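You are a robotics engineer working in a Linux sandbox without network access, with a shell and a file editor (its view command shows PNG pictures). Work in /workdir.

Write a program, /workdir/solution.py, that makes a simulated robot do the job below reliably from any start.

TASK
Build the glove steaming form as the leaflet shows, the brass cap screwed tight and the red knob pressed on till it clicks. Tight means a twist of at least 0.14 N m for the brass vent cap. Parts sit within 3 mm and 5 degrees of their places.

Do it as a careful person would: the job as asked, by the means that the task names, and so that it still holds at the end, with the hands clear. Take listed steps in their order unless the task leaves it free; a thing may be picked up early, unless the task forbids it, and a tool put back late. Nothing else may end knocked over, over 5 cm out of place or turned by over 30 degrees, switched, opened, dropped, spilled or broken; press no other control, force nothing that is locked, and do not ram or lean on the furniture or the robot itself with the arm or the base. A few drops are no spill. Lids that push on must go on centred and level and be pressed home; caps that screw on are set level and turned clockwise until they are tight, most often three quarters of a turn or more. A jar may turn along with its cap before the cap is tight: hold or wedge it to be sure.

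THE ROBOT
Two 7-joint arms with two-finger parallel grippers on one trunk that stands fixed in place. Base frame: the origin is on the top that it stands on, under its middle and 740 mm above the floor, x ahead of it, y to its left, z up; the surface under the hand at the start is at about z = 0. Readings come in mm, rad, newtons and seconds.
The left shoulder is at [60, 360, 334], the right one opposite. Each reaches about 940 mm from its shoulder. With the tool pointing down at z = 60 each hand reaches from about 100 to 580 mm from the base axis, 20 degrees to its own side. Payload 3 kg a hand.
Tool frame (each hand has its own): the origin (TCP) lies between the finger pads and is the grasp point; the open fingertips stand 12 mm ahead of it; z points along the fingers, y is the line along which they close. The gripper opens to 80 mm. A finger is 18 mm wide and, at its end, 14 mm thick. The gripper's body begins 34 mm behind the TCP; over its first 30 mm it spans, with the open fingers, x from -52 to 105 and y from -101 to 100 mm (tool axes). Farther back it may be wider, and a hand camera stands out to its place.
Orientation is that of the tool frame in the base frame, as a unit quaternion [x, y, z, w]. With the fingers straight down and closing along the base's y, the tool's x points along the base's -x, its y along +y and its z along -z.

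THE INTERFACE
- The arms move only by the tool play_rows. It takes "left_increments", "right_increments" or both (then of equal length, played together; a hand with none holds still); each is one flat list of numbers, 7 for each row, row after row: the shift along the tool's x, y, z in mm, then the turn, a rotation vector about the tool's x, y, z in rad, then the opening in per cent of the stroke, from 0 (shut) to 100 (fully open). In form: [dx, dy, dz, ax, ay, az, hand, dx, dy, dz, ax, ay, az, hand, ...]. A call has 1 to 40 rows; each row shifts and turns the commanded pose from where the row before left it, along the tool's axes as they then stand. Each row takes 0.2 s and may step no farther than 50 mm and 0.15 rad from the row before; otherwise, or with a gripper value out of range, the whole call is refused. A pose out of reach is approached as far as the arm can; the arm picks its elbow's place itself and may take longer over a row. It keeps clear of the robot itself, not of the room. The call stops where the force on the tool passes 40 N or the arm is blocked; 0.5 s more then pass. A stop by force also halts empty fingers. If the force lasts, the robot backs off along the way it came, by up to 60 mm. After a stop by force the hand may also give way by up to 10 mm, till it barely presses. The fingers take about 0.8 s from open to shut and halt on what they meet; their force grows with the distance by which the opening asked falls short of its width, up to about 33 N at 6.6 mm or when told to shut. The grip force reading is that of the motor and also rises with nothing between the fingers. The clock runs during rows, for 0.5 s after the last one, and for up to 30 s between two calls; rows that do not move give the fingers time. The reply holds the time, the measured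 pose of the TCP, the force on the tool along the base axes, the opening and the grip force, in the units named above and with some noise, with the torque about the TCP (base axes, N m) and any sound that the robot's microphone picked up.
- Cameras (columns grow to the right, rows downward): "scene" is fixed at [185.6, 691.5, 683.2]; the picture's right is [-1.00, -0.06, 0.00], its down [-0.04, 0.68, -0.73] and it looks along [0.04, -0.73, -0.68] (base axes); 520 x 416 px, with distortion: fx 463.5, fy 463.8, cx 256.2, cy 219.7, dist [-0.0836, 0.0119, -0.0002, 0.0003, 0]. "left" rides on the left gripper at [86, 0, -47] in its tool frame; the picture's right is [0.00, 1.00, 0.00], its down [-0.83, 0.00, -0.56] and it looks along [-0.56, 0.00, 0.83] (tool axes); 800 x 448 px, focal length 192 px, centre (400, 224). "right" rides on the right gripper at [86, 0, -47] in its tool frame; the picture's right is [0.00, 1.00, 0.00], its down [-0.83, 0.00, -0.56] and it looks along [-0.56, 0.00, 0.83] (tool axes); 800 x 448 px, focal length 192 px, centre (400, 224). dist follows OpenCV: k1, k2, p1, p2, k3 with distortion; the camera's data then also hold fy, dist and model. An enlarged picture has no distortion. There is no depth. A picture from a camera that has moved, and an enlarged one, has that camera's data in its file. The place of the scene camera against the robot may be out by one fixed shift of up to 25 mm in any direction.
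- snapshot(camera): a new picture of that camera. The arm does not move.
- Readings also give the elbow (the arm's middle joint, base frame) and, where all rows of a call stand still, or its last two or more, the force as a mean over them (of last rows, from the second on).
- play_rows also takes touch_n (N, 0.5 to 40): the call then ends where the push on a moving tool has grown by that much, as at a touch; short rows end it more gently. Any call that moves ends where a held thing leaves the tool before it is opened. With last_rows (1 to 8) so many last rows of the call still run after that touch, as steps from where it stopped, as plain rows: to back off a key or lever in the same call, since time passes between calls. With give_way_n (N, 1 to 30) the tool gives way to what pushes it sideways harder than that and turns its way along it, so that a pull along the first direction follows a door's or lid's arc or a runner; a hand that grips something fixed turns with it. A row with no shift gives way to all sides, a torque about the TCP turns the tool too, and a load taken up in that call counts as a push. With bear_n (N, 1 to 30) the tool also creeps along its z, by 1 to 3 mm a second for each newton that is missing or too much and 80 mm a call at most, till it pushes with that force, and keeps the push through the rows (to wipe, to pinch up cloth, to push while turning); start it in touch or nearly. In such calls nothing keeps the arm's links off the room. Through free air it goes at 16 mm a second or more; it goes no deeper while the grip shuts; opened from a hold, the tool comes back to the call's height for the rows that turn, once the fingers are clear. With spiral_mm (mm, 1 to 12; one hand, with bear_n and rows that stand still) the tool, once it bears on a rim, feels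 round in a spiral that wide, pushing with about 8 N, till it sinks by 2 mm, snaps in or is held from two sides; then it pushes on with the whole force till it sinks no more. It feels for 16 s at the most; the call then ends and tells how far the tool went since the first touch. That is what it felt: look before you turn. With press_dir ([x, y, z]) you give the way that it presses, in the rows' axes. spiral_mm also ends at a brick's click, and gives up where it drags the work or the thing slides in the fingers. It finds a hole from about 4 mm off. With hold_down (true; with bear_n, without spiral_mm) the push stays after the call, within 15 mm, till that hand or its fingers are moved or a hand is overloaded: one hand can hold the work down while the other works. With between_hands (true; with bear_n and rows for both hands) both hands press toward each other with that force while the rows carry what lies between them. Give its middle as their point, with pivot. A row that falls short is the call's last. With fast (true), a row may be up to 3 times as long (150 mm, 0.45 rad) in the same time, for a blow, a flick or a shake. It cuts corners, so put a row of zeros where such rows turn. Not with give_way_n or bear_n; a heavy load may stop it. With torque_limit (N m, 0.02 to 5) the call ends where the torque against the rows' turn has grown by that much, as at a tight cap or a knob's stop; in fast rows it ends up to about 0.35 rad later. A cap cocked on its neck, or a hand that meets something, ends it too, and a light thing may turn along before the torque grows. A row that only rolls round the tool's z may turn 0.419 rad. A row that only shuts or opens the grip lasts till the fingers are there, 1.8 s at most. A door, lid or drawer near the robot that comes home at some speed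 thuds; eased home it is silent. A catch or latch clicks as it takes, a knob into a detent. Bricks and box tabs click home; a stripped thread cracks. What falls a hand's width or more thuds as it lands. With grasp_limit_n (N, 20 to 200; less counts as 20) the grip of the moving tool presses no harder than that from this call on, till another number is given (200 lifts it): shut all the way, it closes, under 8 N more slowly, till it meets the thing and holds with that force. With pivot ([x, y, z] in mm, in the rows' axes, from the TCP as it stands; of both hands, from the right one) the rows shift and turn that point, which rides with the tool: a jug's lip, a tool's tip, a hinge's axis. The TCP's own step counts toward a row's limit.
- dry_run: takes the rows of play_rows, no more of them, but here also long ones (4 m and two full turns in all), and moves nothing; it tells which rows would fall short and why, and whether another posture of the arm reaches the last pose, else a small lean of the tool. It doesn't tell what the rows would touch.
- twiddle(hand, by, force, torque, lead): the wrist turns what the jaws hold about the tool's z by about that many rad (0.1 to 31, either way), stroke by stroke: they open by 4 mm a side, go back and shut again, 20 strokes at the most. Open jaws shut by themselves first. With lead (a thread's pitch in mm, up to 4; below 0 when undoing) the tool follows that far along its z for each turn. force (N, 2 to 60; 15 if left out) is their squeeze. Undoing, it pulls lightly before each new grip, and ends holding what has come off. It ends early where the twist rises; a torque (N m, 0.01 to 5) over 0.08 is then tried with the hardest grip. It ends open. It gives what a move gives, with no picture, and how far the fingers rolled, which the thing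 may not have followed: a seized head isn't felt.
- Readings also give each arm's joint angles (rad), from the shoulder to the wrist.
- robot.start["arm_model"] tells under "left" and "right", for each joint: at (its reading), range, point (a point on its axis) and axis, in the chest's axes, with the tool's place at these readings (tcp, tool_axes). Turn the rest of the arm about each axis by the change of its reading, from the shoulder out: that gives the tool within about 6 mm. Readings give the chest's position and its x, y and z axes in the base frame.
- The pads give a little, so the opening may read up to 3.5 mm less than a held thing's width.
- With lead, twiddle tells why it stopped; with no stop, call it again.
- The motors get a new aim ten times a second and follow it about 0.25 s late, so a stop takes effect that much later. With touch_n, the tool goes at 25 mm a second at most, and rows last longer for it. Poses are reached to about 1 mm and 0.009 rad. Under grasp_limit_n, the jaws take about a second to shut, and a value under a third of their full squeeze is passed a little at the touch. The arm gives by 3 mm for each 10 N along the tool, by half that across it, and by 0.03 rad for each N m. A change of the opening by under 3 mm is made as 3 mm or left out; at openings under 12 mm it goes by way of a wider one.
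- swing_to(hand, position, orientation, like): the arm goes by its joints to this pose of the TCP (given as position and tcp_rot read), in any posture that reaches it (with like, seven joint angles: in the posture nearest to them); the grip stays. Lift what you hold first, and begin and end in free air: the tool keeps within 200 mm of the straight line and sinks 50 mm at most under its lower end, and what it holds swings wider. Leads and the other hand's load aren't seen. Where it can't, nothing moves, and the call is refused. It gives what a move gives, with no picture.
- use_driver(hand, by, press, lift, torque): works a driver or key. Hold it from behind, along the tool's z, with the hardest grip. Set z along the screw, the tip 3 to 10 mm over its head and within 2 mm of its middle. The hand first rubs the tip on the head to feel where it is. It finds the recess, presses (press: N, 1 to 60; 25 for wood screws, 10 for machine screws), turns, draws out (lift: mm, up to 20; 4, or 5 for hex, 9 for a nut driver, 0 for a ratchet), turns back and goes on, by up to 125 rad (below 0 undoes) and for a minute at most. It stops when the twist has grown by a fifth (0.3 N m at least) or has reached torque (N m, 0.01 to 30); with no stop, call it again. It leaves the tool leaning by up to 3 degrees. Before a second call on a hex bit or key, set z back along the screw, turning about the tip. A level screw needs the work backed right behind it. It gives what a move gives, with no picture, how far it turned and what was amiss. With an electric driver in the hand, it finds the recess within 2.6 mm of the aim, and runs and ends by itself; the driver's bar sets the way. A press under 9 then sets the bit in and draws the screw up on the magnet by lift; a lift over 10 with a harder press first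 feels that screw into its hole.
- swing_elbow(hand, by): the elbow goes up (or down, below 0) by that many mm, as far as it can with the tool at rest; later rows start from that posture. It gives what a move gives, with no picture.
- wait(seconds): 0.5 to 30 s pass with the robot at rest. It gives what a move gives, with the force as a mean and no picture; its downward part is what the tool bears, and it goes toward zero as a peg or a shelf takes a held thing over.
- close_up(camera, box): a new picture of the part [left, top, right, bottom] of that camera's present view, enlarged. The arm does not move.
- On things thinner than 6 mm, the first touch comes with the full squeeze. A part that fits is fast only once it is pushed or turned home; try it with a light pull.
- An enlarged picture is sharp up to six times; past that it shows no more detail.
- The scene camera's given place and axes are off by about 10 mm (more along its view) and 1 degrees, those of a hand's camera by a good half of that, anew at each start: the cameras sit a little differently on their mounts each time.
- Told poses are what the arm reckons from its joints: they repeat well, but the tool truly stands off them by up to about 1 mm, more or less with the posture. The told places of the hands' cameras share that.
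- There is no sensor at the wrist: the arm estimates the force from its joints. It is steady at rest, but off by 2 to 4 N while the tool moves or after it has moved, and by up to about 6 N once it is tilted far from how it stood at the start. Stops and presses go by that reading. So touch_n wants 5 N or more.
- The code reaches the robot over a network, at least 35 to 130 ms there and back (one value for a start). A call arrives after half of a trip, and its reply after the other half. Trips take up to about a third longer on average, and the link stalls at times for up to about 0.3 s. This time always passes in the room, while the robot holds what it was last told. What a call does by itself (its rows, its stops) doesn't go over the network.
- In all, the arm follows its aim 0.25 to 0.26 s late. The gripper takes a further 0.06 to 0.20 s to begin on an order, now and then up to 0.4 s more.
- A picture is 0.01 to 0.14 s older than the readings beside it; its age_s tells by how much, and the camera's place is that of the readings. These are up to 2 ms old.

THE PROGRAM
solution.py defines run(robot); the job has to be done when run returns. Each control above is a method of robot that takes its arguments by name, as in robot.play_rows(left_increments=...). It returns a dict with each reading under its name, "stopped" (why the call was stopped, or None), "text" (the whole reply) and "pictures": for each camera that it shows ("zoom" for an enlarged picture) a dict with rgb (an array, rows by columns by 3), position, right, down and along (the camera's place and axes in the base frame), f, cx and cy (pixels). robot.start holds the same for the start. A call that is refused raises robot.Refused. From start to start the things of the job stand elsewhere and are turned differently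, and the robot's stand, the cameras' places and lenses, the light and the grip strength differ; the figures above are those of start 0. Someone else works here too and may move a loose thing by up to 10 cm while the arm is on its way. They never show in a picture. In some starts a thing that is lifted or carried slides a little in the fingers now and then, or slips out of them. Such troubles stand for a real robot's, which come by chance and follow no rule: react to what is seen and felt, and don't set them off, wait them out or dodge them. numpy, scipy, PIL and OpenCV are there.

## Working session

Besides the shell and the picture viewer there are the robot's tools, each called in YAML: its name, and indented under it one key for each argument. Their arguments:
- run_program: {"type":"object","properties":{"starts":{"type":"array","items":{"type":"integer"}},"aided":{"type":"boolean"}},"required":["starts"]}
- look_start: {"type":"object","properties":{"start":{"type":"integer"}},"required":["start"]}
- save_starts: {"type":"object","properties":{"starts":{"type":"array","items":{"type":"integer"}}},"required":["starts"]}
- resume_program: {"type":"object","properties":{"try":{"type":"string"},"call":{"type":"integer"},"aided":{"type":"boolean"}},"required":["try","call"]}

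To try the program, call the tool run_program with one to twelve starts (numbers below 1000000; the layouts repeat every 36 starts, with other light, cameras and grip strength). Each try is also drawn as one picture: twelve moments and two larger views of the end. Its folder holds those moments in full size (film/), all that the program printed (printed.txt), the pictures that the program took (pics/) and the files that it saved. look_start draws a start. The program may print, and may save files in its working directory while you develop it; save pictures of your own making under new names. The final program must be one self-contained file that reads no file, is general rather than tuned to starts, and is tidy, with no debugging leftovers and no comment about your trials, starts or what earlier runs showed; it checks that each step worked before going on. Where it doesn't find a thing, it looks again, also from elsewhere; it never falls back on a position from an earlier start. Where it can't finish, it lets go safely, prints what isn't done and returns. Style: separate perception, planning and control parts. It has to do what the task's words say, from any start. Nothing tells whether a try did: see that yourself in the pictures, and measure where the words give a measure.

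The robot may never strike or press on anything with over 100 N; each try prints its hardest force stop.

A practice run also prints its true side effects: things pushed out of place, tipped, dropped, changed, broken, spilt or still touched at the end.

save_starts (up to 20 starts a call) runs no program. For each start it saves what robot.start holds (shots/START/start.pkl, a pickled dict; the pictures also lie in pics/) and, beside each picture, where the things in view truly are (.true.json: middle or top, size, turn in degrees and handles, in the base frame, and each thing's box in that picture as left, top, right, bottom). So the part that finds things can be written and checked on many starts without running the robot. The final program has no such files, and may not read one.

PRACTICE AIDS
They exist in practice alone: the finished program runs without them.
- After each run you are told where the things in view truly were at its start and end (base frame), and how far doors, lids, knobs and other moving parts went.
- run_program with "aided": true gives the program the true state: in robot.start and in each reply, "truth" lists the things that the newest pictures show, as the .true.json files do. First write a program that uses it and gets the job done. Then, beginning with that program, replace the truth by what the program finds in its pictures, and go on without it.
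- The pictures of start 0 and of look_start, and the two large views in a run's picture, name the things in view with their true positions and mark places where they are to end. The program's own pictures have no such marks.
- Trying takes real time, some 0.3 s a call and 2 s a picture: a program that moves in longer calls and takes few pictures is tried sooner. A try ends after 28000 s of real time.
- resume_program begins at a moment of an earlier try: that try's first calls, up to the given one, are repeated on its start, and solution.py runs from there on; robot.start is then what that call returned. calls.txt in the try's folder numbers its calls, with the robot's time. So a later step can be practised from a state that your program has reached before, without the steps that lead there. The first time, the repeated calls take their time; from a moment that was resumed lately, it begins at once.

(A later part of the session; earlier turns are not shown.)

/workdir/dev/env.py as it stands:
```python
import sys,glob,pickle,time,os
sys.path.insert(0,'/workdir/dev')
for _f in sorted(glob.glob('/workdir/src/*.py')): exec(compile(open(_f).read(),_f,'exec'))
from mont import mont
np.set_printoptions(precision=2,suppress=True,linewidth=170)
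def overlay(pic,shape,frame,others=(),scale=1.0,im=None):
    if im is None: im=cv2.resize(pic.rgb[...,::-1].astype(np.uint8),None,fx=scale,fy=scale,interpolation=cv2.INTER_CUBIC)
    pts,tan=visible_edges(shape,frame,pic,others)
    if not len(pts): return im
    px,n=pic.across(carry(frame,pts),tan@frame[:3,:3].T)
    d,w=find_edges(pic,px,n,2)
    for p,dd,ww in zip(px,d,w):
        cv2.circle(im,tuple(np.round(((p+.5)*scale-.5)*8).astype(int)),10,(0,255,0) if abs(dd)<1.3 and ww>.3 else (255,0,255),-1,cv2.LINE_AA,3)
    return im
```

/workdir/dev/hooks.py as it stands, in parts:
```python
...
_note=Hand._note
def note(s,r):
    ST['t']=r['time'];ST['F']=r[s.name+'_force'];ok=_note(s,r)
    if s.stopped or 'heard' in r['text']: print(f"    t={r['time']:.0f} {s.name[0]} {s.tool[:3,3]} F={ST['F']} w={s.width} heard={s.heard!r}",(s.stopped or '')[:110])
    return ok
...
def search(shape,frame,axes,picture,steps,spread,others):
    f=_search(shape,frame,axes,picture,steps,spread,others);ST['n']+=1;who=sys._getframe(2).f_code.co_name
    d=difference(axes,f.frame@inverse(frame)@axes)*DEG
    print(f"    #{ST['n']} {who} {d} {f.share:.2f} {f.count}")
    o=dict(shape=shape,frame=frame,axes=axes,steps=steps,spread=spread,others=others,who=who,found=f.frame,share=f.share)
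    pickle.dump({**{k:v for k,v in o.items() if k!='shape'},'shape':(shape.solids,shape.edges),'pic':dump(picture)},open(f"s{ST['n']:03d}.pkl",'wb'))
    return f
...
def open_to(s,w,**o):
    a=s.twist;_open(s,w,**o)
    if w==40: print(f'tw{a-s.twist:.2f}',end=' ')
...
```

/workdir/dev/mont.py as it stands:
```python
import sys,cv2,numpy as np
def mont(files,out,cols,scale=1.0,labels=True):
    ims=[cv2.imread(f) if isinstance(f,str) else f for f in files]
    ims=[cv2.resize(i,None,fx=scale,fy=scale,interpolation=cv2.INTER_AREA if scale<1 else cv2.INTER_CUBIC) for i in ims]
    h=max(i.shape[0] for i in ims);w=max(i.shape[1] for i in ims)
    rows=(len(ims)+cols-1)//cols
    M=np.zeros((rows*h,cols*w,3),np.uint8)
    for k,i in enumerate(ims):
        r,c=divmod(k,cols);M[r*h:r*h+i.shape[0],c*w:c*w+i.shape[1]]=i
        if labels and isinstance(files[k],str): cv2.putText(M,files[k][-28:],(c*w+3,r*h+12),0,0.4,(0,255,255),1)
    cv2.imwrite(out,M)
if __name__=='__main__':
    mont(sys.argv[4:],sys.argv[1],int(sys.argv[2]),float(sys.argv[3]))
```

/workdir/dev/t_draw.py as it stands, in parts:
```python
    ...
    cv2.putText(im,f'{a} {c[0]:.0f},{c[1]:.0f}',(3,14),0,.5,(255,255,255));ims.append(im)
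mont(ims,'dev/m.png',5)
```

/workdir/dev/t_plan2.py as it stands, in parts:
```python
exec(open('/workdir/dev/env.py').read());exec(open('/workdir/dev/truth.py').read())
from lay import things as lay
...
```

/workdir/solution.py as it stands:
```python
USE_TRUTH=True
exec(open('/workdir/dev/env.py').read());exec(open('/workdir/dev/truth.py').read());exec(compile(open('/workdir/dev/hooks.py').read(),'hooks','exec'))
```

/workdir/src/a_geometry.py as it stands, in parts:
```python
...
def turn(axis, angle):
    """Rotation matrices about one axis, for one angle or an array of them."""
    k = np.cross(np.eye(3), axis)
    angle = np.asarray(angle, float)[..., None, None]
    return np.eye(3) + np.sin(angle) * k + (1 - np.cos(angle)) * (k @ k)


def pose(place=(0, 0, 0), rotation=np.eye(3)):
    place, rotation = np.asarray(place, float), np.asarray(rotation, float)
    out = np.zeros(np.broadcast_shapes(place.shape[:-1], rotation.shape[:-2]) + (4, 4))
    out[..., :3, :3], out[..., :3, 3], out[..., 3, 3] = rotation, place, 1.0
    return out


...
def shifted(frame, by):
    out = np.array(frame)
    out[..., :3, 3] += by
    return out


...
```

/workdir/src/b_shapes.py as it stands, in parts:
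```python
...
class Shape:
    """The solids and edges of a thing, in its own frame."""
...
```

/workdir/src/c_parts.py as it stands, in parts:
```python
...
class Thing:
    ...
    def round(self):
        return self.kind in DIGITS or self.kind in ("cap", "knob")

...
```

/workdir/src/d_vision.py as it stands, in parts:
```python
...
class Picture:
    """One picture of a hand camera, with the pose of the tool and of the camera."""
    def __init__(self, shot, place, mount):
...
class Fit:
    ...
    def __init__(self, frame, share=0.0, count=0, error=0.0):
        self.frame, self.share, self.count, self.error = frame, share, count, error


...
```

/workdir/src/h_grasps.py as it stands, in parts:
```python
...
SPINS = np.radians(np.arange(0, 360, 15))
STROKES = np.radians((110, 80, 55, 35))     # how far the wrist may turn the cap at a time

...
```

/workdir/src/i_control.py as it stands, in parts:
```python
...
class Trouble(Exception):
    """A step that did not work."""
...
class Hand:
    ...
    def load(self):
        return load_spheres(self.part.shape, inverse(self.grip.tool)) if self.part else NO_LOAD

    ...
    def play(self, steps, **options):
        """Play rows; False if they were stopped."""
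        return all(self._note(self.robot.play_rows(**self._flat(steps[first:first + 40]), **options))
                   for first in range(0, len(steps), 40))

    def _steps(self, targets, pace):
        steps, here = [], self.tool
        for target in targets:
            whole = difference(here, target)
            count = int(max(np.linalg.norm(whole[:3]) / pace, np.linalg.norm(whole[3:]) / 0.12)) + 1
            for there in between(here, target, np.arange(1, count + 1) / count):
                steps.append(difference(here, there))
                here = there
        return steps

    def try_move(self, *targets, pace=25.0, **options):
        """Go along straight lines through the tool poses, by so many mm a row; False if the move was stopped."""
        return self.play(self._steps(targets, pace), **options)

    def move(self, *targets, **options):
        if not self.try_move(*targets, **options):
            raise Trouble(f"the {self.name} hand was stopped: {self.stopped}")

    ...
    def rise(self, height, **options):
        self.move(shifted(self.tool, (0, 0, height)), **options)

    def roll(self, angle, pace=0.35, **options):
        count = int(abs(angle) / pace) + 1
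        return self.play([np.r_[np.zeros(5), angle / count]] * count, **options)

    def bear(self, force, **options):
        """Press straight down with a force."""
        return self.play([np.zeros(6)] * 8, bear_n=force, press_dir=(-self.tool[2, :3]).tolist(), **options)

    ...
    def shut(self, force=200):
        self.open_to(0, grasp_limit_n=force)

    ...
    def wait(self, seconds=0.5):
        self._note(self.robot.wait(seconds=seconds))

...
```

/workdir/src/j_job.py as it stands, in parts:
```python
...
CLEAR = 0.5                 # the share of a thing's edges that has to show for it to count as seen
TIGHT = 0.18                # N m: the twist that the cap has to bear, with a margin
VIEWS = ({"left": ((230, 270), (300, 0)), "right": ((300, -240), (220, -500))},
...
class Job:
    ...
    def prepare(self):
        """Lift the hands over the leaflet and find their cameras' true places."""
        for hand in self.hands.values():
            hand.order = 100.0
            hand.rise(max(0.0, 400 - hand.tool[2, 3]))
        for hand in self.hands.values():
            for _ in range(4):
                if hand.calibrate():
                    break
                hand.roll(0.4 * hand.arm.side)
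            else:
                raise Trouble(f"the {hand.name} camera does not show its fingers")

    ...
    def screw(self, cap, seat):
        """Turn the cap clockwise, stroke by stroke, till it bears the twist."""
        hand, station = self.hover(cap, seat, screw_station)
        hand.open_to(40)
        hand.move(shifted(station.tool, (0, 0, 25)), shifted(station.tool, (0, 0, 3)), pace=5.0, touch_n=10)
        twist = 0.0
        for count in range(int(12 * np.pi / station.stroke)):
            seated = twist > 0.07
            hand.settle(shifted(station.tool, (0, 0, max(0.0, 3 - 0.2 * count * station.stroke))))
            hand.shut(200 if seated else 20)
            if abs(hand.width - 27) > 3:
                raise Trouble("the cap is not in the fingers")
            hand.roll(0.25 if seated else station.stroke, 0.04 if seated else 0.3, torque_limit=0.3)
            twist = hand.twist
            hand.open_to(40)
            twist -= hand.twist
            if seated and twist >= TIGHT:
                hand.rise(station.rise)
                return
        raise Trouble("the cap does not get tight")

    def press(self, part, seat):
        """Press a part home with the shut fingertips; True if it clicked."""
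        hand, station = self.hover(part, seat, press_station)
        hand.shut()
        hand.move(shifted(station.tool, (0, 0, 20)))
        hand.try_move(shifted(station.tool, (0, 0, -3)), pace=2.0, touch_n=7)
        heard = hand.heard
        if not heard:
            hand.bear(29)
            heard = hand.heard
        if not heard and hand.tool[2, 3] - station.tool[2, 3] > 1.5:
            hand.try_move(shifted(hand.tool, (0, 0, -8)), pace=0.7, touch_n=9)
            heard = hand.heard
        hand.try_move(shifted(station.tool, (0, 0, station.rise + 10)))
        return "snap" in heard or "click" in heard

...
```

run_program:
  starts: [2]
  aided: true

```text
start 2: the program ran to its end; ended at 1298 s after 1029 calls; force stops 0; side effects: none; picture: runs/022_start2/film.png
truly, at the start (base frame, mm): glove form base middle [347.0, 234.0, 49.0], turned 85.0 degrees; cuff block middle [341.0, -9.0, 23.0], turned -116.0 degrees; palm plate middle [135.0, 65.0, 41.0], turned 7.0 degrees; medium finger middle [360.0, -340.0, 46.0], turned -89.0 degrees; long finger middle [356.0, -160.0, 53.0], turned -89.0 degrees; medium finger middle [358.0, -250.0, 46.0], turned -89.0 degrees; short finger middle [411.0, -91.0, 31.0], turned 45.0 degrees; thick thumb middle [258.0, -157.0, 11.0], turned 45.0 degrees; valve knob middle [262.0, -256.0, 9.0], turned 103.0 degrees; brass vent cap middle [502.0, -70.0, 8.0], turned 139.0 degrees; leaflet middle [576.0, 361.0, 133.0], turned -96.0 degrees; banded glove pair middle [590.0, -329.0, 30.0], turned -86.0 degrees; finger rack middle [358.0, -250.0, 11.0], turned -89.0 degrees; banded glove pair middle [591.0, -331.0, 10.0], turned -84.0 degrees; banded glove pair middle [582.0, -486.0, 30.0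], turned -91.0 degrees; banded glove pair middle [577.0, -479.0, 10.0], turned -97.0 degrees
truly, at the end (base frame, mm): glove form base middle [349.0, 234.0, 49.0], turned 83.0 degrees; cuff block middle [341.0, -9.0, 23.0], turned -116.0 degrees; palm plate middle [135.0, 65.0, 41.0], turned 7.0 degrees; medium finger middle [360.0, -340.0, 46.0], turned -89.0 degrees; long finger middle [356.0, -160.0, 53.0], turned -89.0 degrees; medium finger middle [358.0, -250.0, 46.0], turned -89.0 degrees; short finger middle [411.0, -91.0, 31.0], turned 45.0 degrees; thick thumb middle [258.0, -157.0, 11.0], turned 45.0 degrees; valve knob middle [262.0, -256.0, 9.0], turned 103.0 degrees; brass vent cap middle [396.0, 297.0, 38.0], turned 179.0 degrees
the cap does not get tight. / the cap does not get tight. / the cap does not get tight. / the cap does not get tight. / the cap does not get tight. / the cap does not get tight. / the cap does not get tight.
```

```bash
cd /workdir; cut -c1-200 runs/022_start2/log.txt | head -150
```

```text
t=3..3 cpu 0.7 calibrate True [-5.42  3.05 20.69 -0.18  1.01 -0.16]
t=3..3 cpu 0.4 calibrate True [ 2.2  -1.81  1.72  0.21 -0.04  0.05]
t=3..22 cpu 0.7 survey 
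t=22..22 cpu 0.1 plan == cap right tilt 0 cost 0.8 final True
    #1 see [-0.58 -0.28  0.05  0.    0.    0.  ] 0.90 45
t=22..38 cpu 0.1 pick True w=27.3
    #2 see_held [ 0.08 -0.12 -0.39  0.01 -0.89 -0.  ] 0.93 28
    #3 see_held [ 0.22  0.02  2.06 -0.06  0.38 -0.  ] 0.87 26
    #4 see_form [-0.12 -0.19  0.18 -0.   -0.    0.34] 0.76 124
    #5 see_held [ 0.17 -0.   -0.13 -0.17 -0.01 -0.  ] 0.90 27
    t=49 r [391.9 298.5  51.1] F=[-0.9, -1.2, -0.4] w=27.3 heard='' stopped in row 8 (right hand): the force on the tool changed by as much as was asked; the commanded pose now l
t=42..49 cpu 0.1 lower proud 4.6
tw0.05     #6 see_form [-0.12  0.09 -0.02  0.   -0.   -0.06] 0.73 111
    #7 see_seated [-0.19  0.04  3.99  0.01 -0.2  -0.  ] 0.83 39
t=54..54 cpu 0.2 see_seated cap 4.0
tw0.00     t=64 r [391.5 299.   48.8] F=[-1.1, 0.1, -0.5] w=27.4 heard='' stopped in row 7 (right hand): the torque grew by the amount asked; the commanded pose is now the measured one
tw-0.02 tw0.02 tw-0.02 tw-0.02 tw-0.02 tw-0.03 tw0.07 tw-0.04 tw0.01     t=157 r [391.8 298.9  45.7] F=[1.9, 0.2, -0.3] w=27.4 heard='' stopped in row 7 (right hand): the torque grew by the amount ask
tw-0.24     t=166 r [392.7 299.2  45.9] F=[-0.2, 0.1, -0.4] w=27.3 heard='' stopped in row 2 (right hand): the torque grew by the amount asked; the commanded pose is now the measured one
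tw-0.08     t=173 r [392.8 298.4  45.5] F=[0.2, -1.4, -1.0] w=27.4 heard='' stopped in row 7 (right hand): the torque grew by the amount asked; the commanded pose is now the measured one
tw0.03     t=182 r [392.9 298.6  45.9] F=[0.8, 0.0, -0.1] w=27.4 heard='' stopped in row 5 (right hand): the torque grew by the amount asked; the commanded pose is now the measured one
tw-0.07     t=192 r [391.7 299.4  45.4] F=[1.0, -0.4, -0.1] w=27.4 heard='' stopped in row 7 (right hand): the torque grew by the amount asked; the commanded pose is now the measured one
tw0.04     t=202 r [391.6 298.2  45.6] F=[-1.4, -1.3, -0.8] w=27.4 heard='' stopped in row 5 (right hand): the torque grew by the amount asked; the commanded pose is now the measured one
tw-0.02 tw0.25     t=218 r [392.4 298.2  45.7] F=[1.7, -1.3, -0.3] w=26.9 heard='' stopped in row 2 (right hand): the torque grew by the amount asked; the commanded pose is now the measured one
tw-0.20 tw0.16     t=235 r [392.4 298.2  44.8] F=[2.1, -1.3, -0.4] w=27.0 heard='' stopped in row 2 (right hand): the torque grew by the amount asked; the commanded pose is now the measured one
tw-0.15 Trying again: the cap does not get tight.
    #8 see_form [ 0.42 -0.02 -0.01 -0.   -0.   -0.16] 0.85 128
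    #9 see_seated [ 0.2   0.08 -0.2   0.05  0.02 -0.  ] 0.81 39
t=241..241 cpu 0.2 see_seated cap -0.2
tw0.04     t=249 r [392.9 298.9  49.1] F=[-1.9, -0.2, -1.4] w=27.4 heard='' stopped in row 3 (right hand): the torque grew by the amount asked; the commanded pose is now the measured one
tw-0.04 tw0.25     t=266 r [392.4 298.3  47.8] F=[-1.9, -0.6, -0.4] w=26.7 heard='' stopped in row 3 (right hand): the torque grew by the amount asked; the commanded pose is now the measured one
tw-0.15     t=270 r [392.2 298.   47.2] F=[-0.5, -1.5, -0.4] w=27.4 heard='' stopped in row 3 (right hand): the torque grew by the amount asked; the commanded pose is now the measured one
tw-0.01     t=274 r [392.5 298.3  47. ] F=[-0.3, 0.7, -0.7] w=27.3 heard='' stopped in row 3 (right hand): the torque grew by the amount asked; the commanded pose is now the measured one
tw-0.06     t=281 r [392.3 298.5  46.4] F=[0.5, 3.1, 0.1] w=27.4 heard='' stopped in row 4 (right hand): the torque grew by the amount asked; the commanded pose is now the measured one
tw-0.09     t=289 r [392.5 298.7  46.2] F=[-2.0, -0.1, -1.1] w=27.4 heard='' stopped in row 3 (right hand): the torque grew by the amount asked; the commanded pose is now the measured one
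tw-0.05     t=293 r [392.4 298.5  46. ] F=[0.8, -1.8, -0.9] w=27.4 heard='' stopped in row 3 (right hand): the torque grew by the amount asked; the commanded pose is now the measured one
tw0.01     t=300 r [392.9 298.7  45.7] F=[-1.7, -0.2, -2.0] w=27.4 heard='' stopped in row 3 (right hand): the torque grew by the amount asked; the commanded pose is now the measured one
tw0.00     t=308 r [394.1 297.9  45.2] F=[0.5, 0.0, -0.7] w=27.4 heard='' stopped in row 7 (right hand): the torque grew by the amount asked; the commanded pose is now the measured one
tw0.05     t=315 r [392.9 298.3  45.6] F=[1.7, 0.5, 0.1] w=27.3 heard='' stopped in row 3 (right hand): the torque grew by the amount asked; the commanded pose is now the measured one
tw0.03 tw0.10     t=328 r [392.9 298.1  45.6] F=[-0.9, -0.1, -0.5] w=26.9 heard='' stopped in row 2 (right hand): the torque grew by the amount asked; the commanded pose is now the measured one
tw-0.15     t=332 r [392.8 298.   45.5] F=[-0.3, -1.8, -0.7] w=27.4 heard='' stopped in row 3 (right hand): the torque grew by the amount asked; the commanded pose is now the measured one
tw-0.03     t=339 r [391.9 298.   45.6] F=[-1.3, -1.3, 0.0] w=27.3 heard='' stopped in row 4 (right hand): the torque grew by the amount asked; the commanded pose is now the measured one
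tw-0.03     t=347 r [392.6 298.2  45.1] F=[-1.0, -1.2, -0.6] w=27.4 heard='' stopped in row 4 (right hand): the torque grew by the amount asked; the commanded pose is now the measured one
tw-0.14     t=352 r [392.9 298.4  45.5] F=[-0.9, 0.6, 0.3] w=27.4 heard='' stopped in row 4 (right hand): the torque grew by the amount asked; the commanded pose is now the measured one
tw-0.11     t=359 r [392.5 298.1  46.2] F=[-0.1, -0.5, -0.5] w=27.3 heard='' stopped in row 2 (right hand): the torque grew by the amount asked; the commanded pose is now the measured one
tw-0.06     t=364 r [392.6 298.1  45.6] F=[0.1, 0.2, -0.8] w=27.4 heard='' stopped in row 3 (right hand): the torque grew by the amount asked; the commanded pose is now the measured one
tw0.02 Trying again: the cap does not get tight.
    #10 see_form [ 0.02 -0.21 -0.04 -0.   -0.   -0.21] 0.86 131
    #11 see_seated [-0.51  0.19 -0.52 -0.09 -0.16 -0.  ] 0.85 41
t=370..370 cpu 0.2 see_seated cap -0.5
tw-0.01 tw0.17     t=390 r [392.5 297.6  47.5] F=[-0.1, 0.0, 0.9] w=26.6 heard='' stopped in row 2 (right hand): the torque grew by the amount asked; the commanded pose is now the measured one
tw-0.16     t=395 r [392.8 298.2  47.7] F=[-0.7, -1.9, 1.3] w=27.3 heard='' stopped in row 2 (right hand): the torque grew by the amount asked; the commanded pose is now the measured one
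tw0.00     t=401 r [392.6 298.   47.5] F=[-2.2, -1.5, -0.2] w=27.3 heard='' stopped in row 3 (right hand): the torque grew by the amount asked; the commanded pose is now the measured one
tw-0.06     t=407 r [392.4 298.1  46.7] F=[1.2, -0.5, -0.4] w=27.4 heard='' stopped in row 3 (right hand): the torque grew by the amount asked; the commanded pose is now the measured one
tw-0.10     t=413 r [392.5 297.7  47.1] F=[-1.3, 0.0, -2.2] w=27.4 heard='' stopped in row 3 (right hand): the torque grew by the amount asked; the commanded pose is now the measured one
tw-0.03     t=418 r [392.6 297.6  45.8] F=[0.1, 1.6, -1.0] w=27.3 heard='' stopped in row 2 (right hand): the torque grew by the amount asked; the commanded pose is now the measured one
tw-0.08     t=424 r [393.2 298.6  45. ] F=[1.5, -1.1, -1.9] w=27.6 heard='' stopped in row 3 (right hand): the torque grew by the amount asked; the commanded pose is now the measured one
tw-0.10     t=430 r [392.7 298.1  45.2] F=[0.2, 2.3, -0.5] w=27.4 heard='' stopped in row 3 (right hand): the torque grew by the amount asked; the commanded pose is now the measured one
tw-0.10     t=437 r [393.1 298.6  45.2] F=[-1.3, 0.3, -0.4] w=27.4 heard='' stopped in row 4 (right hand): the torque grew by the amount asked; the commanded pose is now the measured one
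tw-0.14     t=444 r [393.1 298.7  45.5] F=[1.0, 0.5, -1.5] w=27.4 heard='' stopped in row 3 (right hand): the torque grew by the amount asked; the commanded pose is now the measured one
tw-0.03 tw0.15     t=461 r [392.8 297.7  44.9] F=[-0.6, 0.5, -1.1] w=27.2 heard='' stopped in row 2 (right hand): the torque grew by the amount asked; the commanded pose is now the measured one
tw-0.10     t=468 r [393.3 298.4  45.5] F=[1.2, 0.0, -0.7] w=27.4 heard='' stopped in row 5 (right hand): the torque grew by the amount asked; the commanded pose is now the measured one
tw-0.03     t=476 r [393.8 298.7  45.9] F=[-0.4, 0.5, -0.2] w=27.3 heard='' stopped in row 4 (right hand): the torque grew by the amount asked; the commanded pose is now the measured one
tw-0.01     t=484 r [392.5 297.9  45. ] F=[-0.2, 0.6, -1.6] w=27.4 heard='' stopped in row 3 (right hand): the torque grew by the amount asked; the commanded pose is now the measured one
tw-0.22     t=493 r [394.8 297.7  45.2] F=[0.4, 1.5, -0.2] w=27.4 heard='' stopped in row 7 (right hand): the torque grew by the amount asked; the commanded pose is now the measured one
tw-0.09     t=501 r [393.  298.2  45.2] F=[0.1, -0.9, -1.5] w=27.4 heard='' stopped in row 3 (right hand): the torque grew by the amount asked; the commanded pose is now the measured one
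tw-0.04     t=506 r [393.  298.3  45.7] F=[0.3, -0.6, -0.5] w=27.4 heard='' stopped in row 3 (right hand): the torque grew by the amount asked; the commanded pose is now the measured one
tw0.01 Trying again: the cap does not get tight.
t=509..525 cpu 0.7 survey 
    #12 see_form [ 0.78  0.06  0.01 -0.   -0.   -0.22] 0.84 128
    #13 see_seated [-0.11  0.07 -0.29 -0.08 -0.26  0.  ] 0.78 38
t=541..541 cpu 0.2 see_seated cap -0.3
tw-0.01     t=553 r [395.2 297.7  49. ] F=[0.6, -0.8, -1.3] w=27.4 heard='' stopped in row 7 (right hand): the torque grew by the amount asked; the commanded pose is now the measured one
tw-0.04 tw0.16     t=571 r [393.1 298.1  47.5] F=[-1.1, -0.2, 1.0] w=26.7 heard='' stopped in row 2 (right hand): the torque grew by the amount asked; the commanded pose is now the measured one
tw-0.11     t=575 r [393.6 298.2  47.6] F=[0.3, 1.1, -0.4] w=27.2 heard='' stopped in row 2 (right hand): the torque grew by the amount asked; the commanded pose is now the measured one
tw-0.13 tw0.24     t=590 r [393.8 298.2  46.1] F=[-1.4, 0.0, 0.1] w=26.9 heard='' stopped in row 2 (right hand): the torque grew by the amount asked; the commanded pose is now the measured one
tw-0.15     t=595 r [393.6 297.9  45.9] F=[-0.2, -1.3, -0.2] w=27.4 heard='' stopped in row 3 (right hand): the torque grew by the amount asked; the commanded pose is now the measured one
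tw-0.01     t=601 r [393.5 298.1  45.7] F=[-1.1, 0.3, -0.4] w=27.4 heard='' stopped in row 3 (right hand): the torque grew by the amount asked; the commanded pose is now the measured one
tw-0.03     t=609 r [393.6 298.4  45.4] F=[1.8, -0.1, 0.7] w=27.3 heard='' stopped in row 7 (right hand): the torque grew by the amount asked; the commanded pose is now the measured one
tw-0.14     t=618 r [393.8 297.9  45.4] F=[-0.5, -1.3, 0.0] w=27.4 heard='' stopped in row 3 (right hand): the torque grew by the amount asked; the commanded pose is now the measured one
tw0.00     t=624 r [393.6 297.9  45. ] F=[-1.7, -2.5, 0.6] w=27.6 heard='' stopped in row 3 (right hand): the torque grew by the amount asked; the commanded pose is now the measured one
tw-0.05     t=632 r [393.2 298.1  45.6] F=[0.0, -1.4, 0.4] w=27.4 heard='' stopped in row 5 (right hand): the torque grew by the amount asked; the commanded pose is now the measured one
tw-0.03     t=639 r [393.6 297.7  45.4] F=[-0.5, -0.6, 0.5] w=27.4 heard='' stopped in row 3 (right hand): the torque grew by the amount asked; the commanded pose is now the measured one
tw0.01 tw0.14     t=655 r [394.3 298.8  45.5] F=[-0.4, -0.8, -1.0] w=26.9 heard='' stopped in row 2 (right hand): the torque grew by the amount asked; the commanded pose is now the measured one
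tw-0.23     t=662 r [393.2 297.6  45.6] F=[-0.3, -1.7, -0.4] w=27.3 heard='' stopped in row 4 (right hand): the torque grew by the amount asked; the commanded pose is now the measured one
tw-0.07 tw0.20     t=679 r [393.9 297.8  45.7] F=[-0.1, -0.2, -1.6] w=26.9 heard='' stopped in row 2 (right hand): the torque grew by the amount asked; the commanded pose is now the measured one
tw-0.26     t=686 r [393.8 298.   46.1] F=[-0.1, -1.2, -1.6] w=27.3 heard='' stopped in row 4 (right hand): the torque grew by the amount asked; the commanded pose is now the measured one
tw-0.07 Trying again: the cap does not get tight.
    #14 see_form [ 0.17 -0.24  0.06 -0.   -0.   -0.34] 0.85 127
    #15 see_seated [-0.05 -0.   -0.24  0.02 -0.15  0.  ] 0.73 36
t=692..692 cpu 0.2 see_seated cap -0.2
tw-0.01     t=702 r [394.2 298.3  47.8] F=[1.0, -1.2, -1.3] w=27.4 heard='' stopped in row 3 (right hand): the torque grew by the amount asked; the commanded pose is now the measured one
tw0.03     t=710 r [394.8 297.9  48.3] F=[0.5, 1.1, -1.1] w=27.4 heard='' stopped in row 7 (right hand): the torque grew by the amount asked; the commanded pose is now the measured one
tw0.03     t=721 r [394.6 297.9  48.3] F=[1.1, -1.4, -1.3] w=27.3 heard='' stopped in row 7 (right hand): the torque grew by the amount asked; the commanded pose is now the measured one
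tw-0.04 tw0.12     t=739 r [394.  298.   47.4] F=[-1.0, -0.7, -0.2] w=26.7 heard='' stopped in row 2 (right hand): the torque grew by the amount asked; the commanded pose is now the measured one
tw-0.18     t=746 r [395.  298.1  46.9] F=[1.2, 1.1, -0.8] w=27.4 heard='' stopped in row 5 (right hand): the torque grew by the amount asked; the commanded pose is now the measured one
tw-0.09     t=751 r [394.2 297.3  46.2] F=[0.4, -1.3, 0.8] w=27.4 heard='' stopped in row 3 (right hand): the torque grew by the amount asked; the commanded pose is now the measured one
tw0.01 tw0.14     t=766 r [394.1 297.   45.7] F=[-0.1, -0.1, -1.2] w=27.0 heard='' stopped in row 2 (right hand): the torque grew by the amount asked; the commanded pose is now the measured one
tw-0.15     t=772 r [394.5 297.9  45.4] F=[-0.5, 0.1, 0.8] w=27.4 heard='' stopped in row 3 (right hand): the torque grew by the amount asked; the commanded pose is now the measured one
tw-0.08 tw0.19     t=788 r [394.5 297.7  45.7] F=[-0.2, -0.4, -1.1] w=27.0 heard='' stopped in row 2 (right hand): the torque grew by the amount asked; the commanded pose is now the measured one
tw-0.11 tw0.26     t=802 r [394.4 297.4  44.7] F=[-0.4, -1.5, -1.3] w=27.2 heard='' stopped in row 2 (right hand): the torque grew by the amount asked; the commanded pose is now the measured one
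tw-0.16     t=810 r [394.8 297.8  46. ] F=[1.9, -0.3, -1.0] w=27.4 heard='' stopped in row 7 (right hand): the torque grew by the amount asked; the commanded pose is now the measured one
tw-0.01     t=819 r [394.8 297.8  45.4] F=[-0.7, 0.2, 0.3] w=27.4 heard='' stopped in row 7 (right hand): the torque grew by the amount asked; the commanded pose is now the measured one
tw-0.05     t=828 r [394.8 297.9  45.6] F=[-0.3, -1.2, -1.0] w=27.4 heard='' stopped in row 2 (right hand): the torque grew by the amount asked; the commanded pose is now the measured one
tw-0.05     t=833 r [394.2 296.7  45.1] F=[-0.6, -1.0, -1.4] w=27.4 heard='' stopped in row 3 (right hand): the torque grew by the amount asked; the commanded pose is now the measured one
tw-0.02     t=840 r [394.1 296.9  45.7] F=[-0.4, -2.0, -0.5] w=27.6 heard='' stopped in row 3 (right hand): the torque grew by the amount asked; the commanded pose is now the measured one
tw-0.04 Trying again: the cap does not get tight.
    #16 see_form [ 0.41 -0.07  0.01 -0.   -0.   -0.28] 0.85 127
    #17 see_seated [-0.19 -0.   -0.68  0.17 -0.15 -0.  ] 0.73 35
t=846..846 cpu 0.3 see_seated cap -0.7
tw0.00     t=856 r [394.5 297.5  48.2] F=[-0.3, 0.7, -0.2] w=27.4 heard='' stopped in row 3 (right hand): the torque grew by the amount asked; the commanded pose is now the measured one
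tw-0.08     t=862 r [394.6 297.1  48.2] F=[-1.6, -0.5, -2.0] w=27.4 heard='' stopped in row 3 (right hand): the torque grew by the amount asked; the commanded pose is now the measured one
tw0.01     t=868 r [394.  296.8  48.4] F=[-1.2, -0.3, 0.9] w=27.4 heard='' stopped in row 3 (right hand): the torque grew by the amount asked; the commanded pose is now the measured one
tw-0.05     t=873 r [394.7 297.1  47.5] F=[0.5, -0.7, -0.3] w=27.2 heard='' stopped in row 2 (right hand): the torque grew by the amount asked; the commanded pose is now the measured one
tw0.00     t=879 r [394.6 297.4  46.4] F=[-0.2, -1.9, -0.9] w=27.4 heard='' stopped in row 3 (right hand): the torque grew by the amount asked; the commanded pose is now the measured one
tw-0.05     t=885 r [395.  297.9  46.6] F=[1.3, 3.2, 0.4] w=27.4 heard='' stopped in row 5 (right hand): the torque grew by the amount asked; the commanded pose is now the measured one
tw-0.07     t=892 r [394.4 297.4  45.8] F=[0.3, 0.5, -2.2] w=27.6 heard='' stopped in row 3 (right hand): the torque grew by the amount asked; the commanded pose is now the measured one
tw-0.07     t=897 r [394.5 297.3  45.9] F=[0.9, -0.1, 0.2] w=27.3 heard='' stopped in row 2 (right hand): the torque grew by the amount asked; the commanded pose is now the measured one
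tw-0.09 tw0.18     t=912 r [395.2 297.8  46.2] F=[-0.4, 0.3, 0.5] w=26.9 heard='' stopped in row 2 (right hand): the torque grew by the amount asked; the commanded pose is now the measured one
tw-0.25     t=918 r [395.1 297.8  45.1] F=[0.0, -0.6, -0.7] w=27.4 heard='' stopped in row 3 (right hand): the torque grew by the amount asked; the commanded pose is now the measured one
tw0.00     t=922 r [394.9 297.5  45.5] F=[0.0, 0.3, -0.7] w=27.6 heard='' stopped in row 3 (right hand): the torque grew by the amount asked; the commanded pose is now the measured one
tw-0.07     t=929 r [396.1 298.2  45.5] F=[-0.9, 0.2, -2.7] w=27.4 heard='' stopped in row 3 (right hand): the torque grew by the amount asked; the commanded pose is now the measured one
tw-0.16     t=936 r [395.5 297.8  45.4] F=[-0.4, -1.8, 0.5] w=27.4 heard='' stopped in row 3 (right hand): the torque grew by the amount asked; the commanded pose is now the measured one
tw-0.05     t=942 r [394.4 297.   45.5] F=[0.0, 1.9, -0.3] w=27.4 heard='' stopped in row 3 (right hand): the torque grew by the amount asked; the commanded pose is now the measured one
tw-0.04     t=948 r [395.1 297.3  45.1] F=[1.3, 1.0, -1.2] w=27.4 heard='' stopped in row 3 (right hand): the torque grew by the amount asked; the commanded pose is now the measured one
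tw-0.09     t=954 r [395.4 297.6  45.6] F=[-0.3, 0.5, -0.5] w=27.4 heard='' stopped in row 7 (right hand): the torque grew by the amount asked; the commanded pose is now the measured one
tw-0.03     t=962 r [395.2 297.5  45.5] F=[0.3, -2.5, -1.2] w=27.4 heard='' stopped in row 3 (right hand): the torque grew by the amount asked; the commanded pose is now the measured one
tw-0.02     t=968 r [395.4 297.6  45.6] F=[0.9, -0.7, -0.5] w=27.4 heard='' stopped in row 5 (right hand): the torque grew by the amount asked; the commanded pose is now the measured one
tw0.00 Trying again: the cap does not get tight.
t=971..987 cpu 0.8 survey 
    #18 see_form [ 0.59 -0.16  0.15 -0.   -0.   -0.03] 0.88 134
    #19 see_seated [-0.08  0.14 -0.14 -0.12 -0.17  0.  ] 0.86 42
t=1004..1004 cpu 0.2 see_seated cap -0.1
tw0.01     t=1016 r [395.  297.5  48.4] F=[-0.7, -1.0, -2.8] w=27.3 heard='' stopped in row 7 (right hand): the torque grew by the amount asked; the commanded pose is now the measured one
tw0.00     t=1024 r [394.8 297.   47.6] F=[0.3, -1.5, 0.2] w=27.3 heard='' stopped in row 2 (right hand): the torque grew by the amount asked; the commanded pose is now the measured one
tw-0.03     t=1031 r [395.2 297.6  47.5] F=[-0.6, 0.1, -0.4] w=27.2 heard='' stopped in row 5 (right hand): the torque grew by the amount asked; the commanded pose is now the measured one
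tw-0.16     t=1037 r [395.1 297.   47.5] F=[-1.3, -1.2, -0.5] w=27.3 heard='' stopped in row 2 (right hand): the torque grew by the amount asked; the commanded pose is now the measured one
tw-0.04     t=1042 r [395.5 297.3  47.2] F=[-0.9, -1.3, -0.9] w=27.4 heard='' stopped in row 3 (right hand): the torque grew by the amount asked; the commanded pose is now the measured one
tw0.04     t=1048 r [395.7 297.7  47.5] F=[1.0, -0.4, 0.7] w=27.2 heard='' stopped in row 3 (right hand): the torque grew by the amount asked; the commanded pose is now the measured one
tw-0.08     t=1055 r [395.5 297.2  46.1] F=[0.0, -0.7, -0.3] w=27.4 heard='' stopped in row 3 (right hand): the torque grew by the amount asked; the commanded pose is now the measured one
tw-0.02 tw0.14     t=1071 r [396.  297.9  45.9] F=[0.7, -0.3, -1.1] w=26.9 heard='' stopped in row 2 (right hand): the torque grew by the amount asked; the commanded pose is now the measured one
tw-0.15 tw0.21     t=1087 r [395.7 297.   46.2] F=[-0.4, -0.1, -1.2] w=26.9 heard='' stopped in row 2 (right hand): the torque grew by the amount asked; the commanded pose is now the measured one
tw-0.21     t=1093 r [395.4 296.9  45.7] F=[-0.9, -0.7, -1.4] w=27.3 heard='' stopped in row 2 (right hand): the torque grew by the amount asked; the commanded pose is now the measured one
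tw-0.19     t=1099 r [395.3 297.5  45.5] F=[1.0, 0.9, -0.9] w=27.4 heard='' stopped in row 5 (right hand): the torque grew by the amount asked; the commanded pose is now the measured one
tw-0.02     t=1107 r [395.3 296.5  45.1] F=[-1.2, -1.5, -0.9] w=27.4 heard='' stopped in row 3 (right hand): the torque grew by the amount asked; the commanded pose is now the measured one
tw-0.07     t=1113 r [396.  297.6  45.4] F=[-0.1, 0.2, -1.8] w=27.4 heard='' stopped in row 3 (right hand): the torque grew by the amount asked; the commanded pose is now the measured one
tw0.00 tw0.13     t=1130 r [395.9 296.9  45.1] F=[2.5, 0.6, 0.0] w=27.0 heard='' stopped in row 2 (right hand): the torque grew by the amount asked; the commanded pose is now the measured one
tw-0.03     t=1136 r [396.1 297.3  45.6] F=[0.3, -1.2, -0.9] w=27.3 heard='' stopped in row 2 (right hand): the torque grew by the amount asked; the commanded pose is now the measured one
tw-0.11 tw0.18 Trying again: the cap does not get tight.
    #20 see_form [ 0.23 -0.14 -0.03 -0.   -0.   -0.33] 0.88 133
    #21 see_seated [-0.1   0.08 -0.4  -0.06 -0.2  -0.  ] 0.85 41
```

```bash
cd /workdir; python - <<'EOF'
s=open('/workdir/src/j_job.py').read()
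a=s.index("        twist = 0.0\n");b=s.index('        raise Trouble("the cap does not get tight")')
s=s[:a]+'''        for turned in np.arange(0, 11 * np.pi, station.stroke):
            start = shifted(station.tool, (0, 0, max(0.0, 3 - 0.2 * turned)))
            hand.move(start, spin=0.35)
            if hand.twiddle(station.stroke) and turned < 8.5 * np.pi:
                continue
            hand.move(start, spin=0.35)
            if self.bears_twist(hand):
                hand.rise(station.rise)
                return
'''+s[b:]
s=s.replace('''    def press(self, part, seat):''','''    def bears_twist(self, hand):
        """Twist the cap with the hardest grip; what the wrist is rid of as the jaws open is the twist that it bore."""
        hand.shut()
        if abs(hand.width - 27) > 3:
            raise Trouble("the cap is not in the fingers")
        hand.move(hand.tool @ pose(rotation=turn(Z, 0.15)), spin=0.03)
        hand.wait()
        twist = hand.twist
        hand.open_to(40)
        return twist - hand.twist >= TIGHT

    def press(self, part, seat):''')
s=s.replace("TIGHT = 0.18 ","TIGHT = 0.17 ")
s=s.replace("hand.roll(0.4 * hand.arm.side)","hand.move(hand.tool @ pose(rotation=turn(Z, 0.4 * hand.arm.side)))")
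open('/workdir/src/j_job.py','w').write(s)
s=open('/workdir/src/i_control.py').read()
a=s.index("    def roll(");b=s.index("    def bear(")
s=s[:a]+'''    def twiddle(self, angle):
        """One clockwise stroke on a cap; False if it met the twist of a tight one."""
        free = self._note(self.robot.twiddle(hand=self.name, by=float(angle), force=15, torque=0.2, lead=1.5))
        self.order = self.width / 0.8
        return free

'''+s[b:]
s=s.replace("def _steps(self, targets, pace):","def _steps(self, targets, pace, spin=0.12):").replace("np.linalg.norm(whole[3:]) / 0.12)) + 1","np.linalg.norm(whole[3:5]) / 0.08, abs(whole[5]) / spin)) + 1")
s=s.replace("def try_move(self, *targets, pace=25.0, **options):","def try_move(self, *targets, pace=25.0, spin=0.12, **options):").replace("self.play(self._steps(targets, pace), **options)","self.play(self._steps(targets, pace, spin), **options)")
open('/workdir/src/i_control.py','w').write(s)
s=open('/workdir/src/j_job.py').read()
s=s.replace("hand.move(start, spin=0.35)","hand.move(start)")
open('/workdir/src/j_job.py','w').write(s)
s=open('/workdir/src/h_grasps.py').read()
s=s.replace("np.radians((110, 80, 55, 35))","np.radians((80, 55, 35))")
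open('/workdir/src/h_grasps.py','w').write(s)
s=open('/workdir/dev/hooks.py').read()
s=s.replace("""    if s.stopped or 'heard' in r['text']: print(f"    t={r['time']:.0f} {s.name[0]} {s.tool[:3,3]} F={ST['F']} w={s.width} heard={s.heard!r}",(s.stopped or '')[:110])""",
"""    if s.stopped and 'as much as was asked' not in s.stopped or 'heard' in r['text']: print(f"    t={r['time']:.0f} {s.name[0]} {s.tool[:3,3].round()} F={ST['F']} w={s.width} heard={s.heard!r}",(s.stopped or '')[:90])""")
s=s.replace("""print(f"    #{ST['n']} {who} {d} {f.share:.2f} {f.count}")""","""print(f"    #{ST['n']} {who[4:]} {' '.join(f'{v:.1f}' for v in d)} s{f.share:.2f} n{f.count}")""")
open('/workdir/dev/hooks.py','w').write(s)
EOF
cat > dev/log.sh <<'EOF'
#!/bin/bash
# short view of a run's log: only poor or large fits, and the steps
python - "$@" <<'PY'
import sys,re
for d in sys.argv[1:]:
    out=[]
    for l in open(f'/workdir/runs/{d}/log.txt'):
        l=l.rstrip();m=re.search(r'#(\d+) (\w*) (.*) s([\d.]+) n(\d+)',l)
        if m:
            v=[abs(float(x)) for x in m[3].split()]
            if float(m[4])<.62 or max(v)>2.2: out.append(l.strip())
            elif l.startswith('tw'): out.append(l.split('#')[0].strip())
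        elif re.search(r'calibrate True|pick True|see_seated \w.* -?[01]\.|lower proud -?0\.',l): continue
        else: out.append(re.sub(r't=(\d+)\.\.(\d+) cpu [\d.]+ ',r'@\2 ',l.strip()).replace('final True','').replace('plan == ','\n  ').replace(' finger',''))
    print('##',d,' | '.join(out)[:3500])
PY
EOF
chmod +x dev/log.sh
```

```text
(no output)
```

run_program:
  starts: [5]
  aided: true

```text
start 5: the program ran to its end; ended at 689 s after 534 calls; force stops 0; side effects: none; picture: runs/023_start5/film.png
truly, at the start (base frame, mm): glove form base middle [331.0, 200.0, 49.0], turned -46.0 degrees; cuff block middle [269.0, 369.0, 23.0], turned -29.0 degrees; palm plate middle [163.0, 105.0, 41.0], turned -81.0 degrees; medium finger middle [342.0, -201.0, 46.0], turned -87.0 degrees; long finger middle [333.0, -21.0, 53.0], turned -87.0 degrees; medium finger middle [337.0, -111.0, 46.0], turned -87.0 degrees; short finger middle [415.0, -250.0, 31.0], turned 79.0 degrees; thick thumb middle [405.0, -156.0, 11.0], turned 169.0 degrees; valve knob middle [181.0, -271.0, 9.0], turned -81.0 degrees; brass vent cap middle [232.0, 16.0, 8.0], turned -101.0 degrees; leaflet middle [572.0, 293.0, 133.0], turned -92.0 degrees; banded glove pair middle [590.0, -229.0, 30.0], turned -86.0 degrees; banded glove pair middle [591.0, -231.0, 10.0], turned -84.0 degrees; banded glove pair middle [582.0, -386.0, 30.0], turned -91.0 degrees; banded glove pair middle [577.0, -379.0, 10.0], turned -97.0 degrees
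truly, at the end (base frame, mm): glove form base middle [331.0, 200.0, 49.0], turned -46.0 degrees; cuff block middle [367.0, 235.0, 47.0], turned -46.0 degrees; palm plate middle [358.0, 243.0, 110.0], turned -45.0 degrees; medium finger middle [374.0, 228.0, 175.0], turned -91.0 degrees; long finger middle [360.0, 242.0, 182.0], turned -32.0 degrees; medium finger middle [346.0, 255.0, 175.0], turned -121.0 degrees; short finger middle [388.0, 213.0, 166.0], turned 91.0 degrees; thick thumb middle [329.0, 273.0, 128.0], turned -122.0 degrees; valve knob middle [255.0, 221.0, 41.0], turned 135.0 degrees; brass vent cap middle [350.0, 123.0, 38.0], turned -150.0 degrees
the knob did not go on. / the palm is not where it was. / the base is not where it was. / the long finger slid in the fingers. / The form is built.
```

```bash
cd /workdir; dev/log.sh 023_start5
```

```text
## 023_start5 @25 survey | @25 
  cap right tilt 0 cost 1.3  | @56 lower proud 4.9 | tw0.03     #6 form 0.2 0.1 -0.0 -0.0 -0.0 -0.1 s0.60 n87 | #7 seated 0.2 0.1 4.0 -0.5 0.2 0.0 s0.48 n24 | @61 see_seated cap 4.0 | tw0.00     t=221 r [350. 124.  44.] F=[-1.9, 1.4, -2.3] w=43.4 heard='' the twist at the wrist rose to the torque asked for | tw0.20 @229 screw | @230 
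  knob left tilt 45 cost 4.6  | swing refused     swing refused     #10  -0.9 -0.0 -0.1 -0.0 0.0 0.0 s0.60 n24 | #11 held -2.1 -0.1 0.9 0.0 -3.4 0.0 s0.93 n28 | @276 lower proud 8.3 | Trying again: the knob did not go on. | t=314 r [255. 220.  62.] F=[-6.2, -12.5, 28.1] w=0.0 heard='snap' | @315 press True | @317 
  cuff right tilt 0 cost 1.9  | @326 pick False w=80.1 | @326 
  cuff right tilt 0 cost 3.8  | @336 pick False w=80.1 | @336 
  cuff right tilt -15 cost 3.9  | @379 
  palm right tilt 0 cost 0.4  | #32  0.9 -0.4 -0.0 -0.0 0.0 3.3 s0.09 n9 | Trying again: the palm is not where it was. | @397 survey | @397 
  palm right tilt 0 cost 1.0  | @435 
  thumb right tilt 110 cost 7.3 final False | @480 set_aside | @480 
  thumb right tilt -52 cost 7.1  | #44  1.0 -2.5 0.0 0.0 -0.0 0.4 s0.61 n43 | @488 pick False w=79.5 | @488 
  thumb right tilt -52 cost 7.1  | #48 form 0.3 0.5 -0.2 -0.0 0.0 0.2 s0.41 n40 | #49 held 0.0 0.0 0.0 0.0 -0.0 0.0 s0.00 n0 | @513 lower proud 11.1 | #50 form -0.7 -0.5 0.0 0.0 0.0 0.0 s0.39 n37 | Trying again: the base is not where it was. | @534 survey | @536 
  short left tilt 15 cost 1.4  | @567 
  medium left tilt 30 cost 1.5  | @598 
  medium right tilt 0 cost 2.1  | #72 form -0.2 0.0 -0.1 0.0 0.0 -0.1 s0.59 n220 | @640 
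  long right tilt 0 cost 0.5  | #78 held -3.2 -0.2 -0.2 0.7 -12.0 0.1 s0.85 n33 | Trying again: the long slid in thes. | #79 held 3.1 0.2 -0.4 -0.5 12.2 -0.1 s0.81 n43 | The form is built.
```

```bash
cd /workdir; cat >> dev/env.py <<'EOF'
def load_pic(d):
    p=Picture.__new__(Picture);rgb=cv2.imdecode(d['png'],1)
    Picture.__init__(p,dict(right=X,down=Y,along=Z,f=d['focal'],cx=d['centre'][0]+.5,cy=d['centre'][1]+.5,rgb=rgb),np.zeros(3),np.eye(4));p.tool,p.frame=d['tool'],d['frame'];return p
def load_fit(run,n):
    o=pickle.load(open(f'/workdir/runs/{run}/s{n:03d}.pkl','rb'));o['shape']=Shape(o['shape'][0],[o['shape'][1]]);o['pic']=load_pic(o['pic']);return o
EOF
cat > dev/fits.py <<'EOF'
exec(open('/workdir/dev/env.py').read())
ims=[];run=None
for a in sys.argv[3:]:
    if '_' in a: run=a;continue
    o=load_fit(run,int(a));im=overlay(o['pic'],o['shape'],o['found'],o['others'])
    im=cv2.resize(im,None,fx=float(sys.argv[2]),fy=float(sys.argv[2]),interpolation=cv2.INTER_AREA);cv2.putText(im,f"{run[-7:]} {a} {o['who']} {o['share']:.2f}",(3,14),0,.5,(0,255,255));ims.append(im)
mont(ims,'dev/m.png',int(sys.argv[1]))
EOF
python dev/fits.py 3 0.62 023_start5 7 11 13 47 48 49 50 78 79; grep -n '#1[0-9] ' runs/023_start5/log.txt
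```

```text
21:    swing refused     swing refused     #10  -0.9 -0.0 -0.1 -0.0 0.0 0.0 s0.60 n24
23:    #11 held -2.1 -0.1 0.9 0.0 -3.4 0.0 s0.93 n28
24:    swing refused     swing refused     #12 held 0.3 0.0 -0.6 -0.0 2.0 0.0 s0.87 n33
25:    #13 form 0.4 0.7 0.1 0.0 -0.0 -0.1 s0.97 n78
26:    #14 held -0.1 -0.0 0.0 0.1 0.6 0.1 s0.92 n34
29:    #15 held 0.3 0.0 -0.3 -0.2 0.8 -0.2 s0.92 n35
30:    #16 held 0.2 0.0 -0.2 0.0 1.0 0.0 s0.92 n35
31:    #17 form 0.0 -0.4 0.1 0.0 0.0 0.1 s0.98 n83
32:    #18 held -0.1 -0.0 0.1 -0.0 0.1 -0.0 s0.92 n35
34:    #19 form 0.0 -0.2 0.1 -0.0 0.0 0.1 s0.84 n118
```

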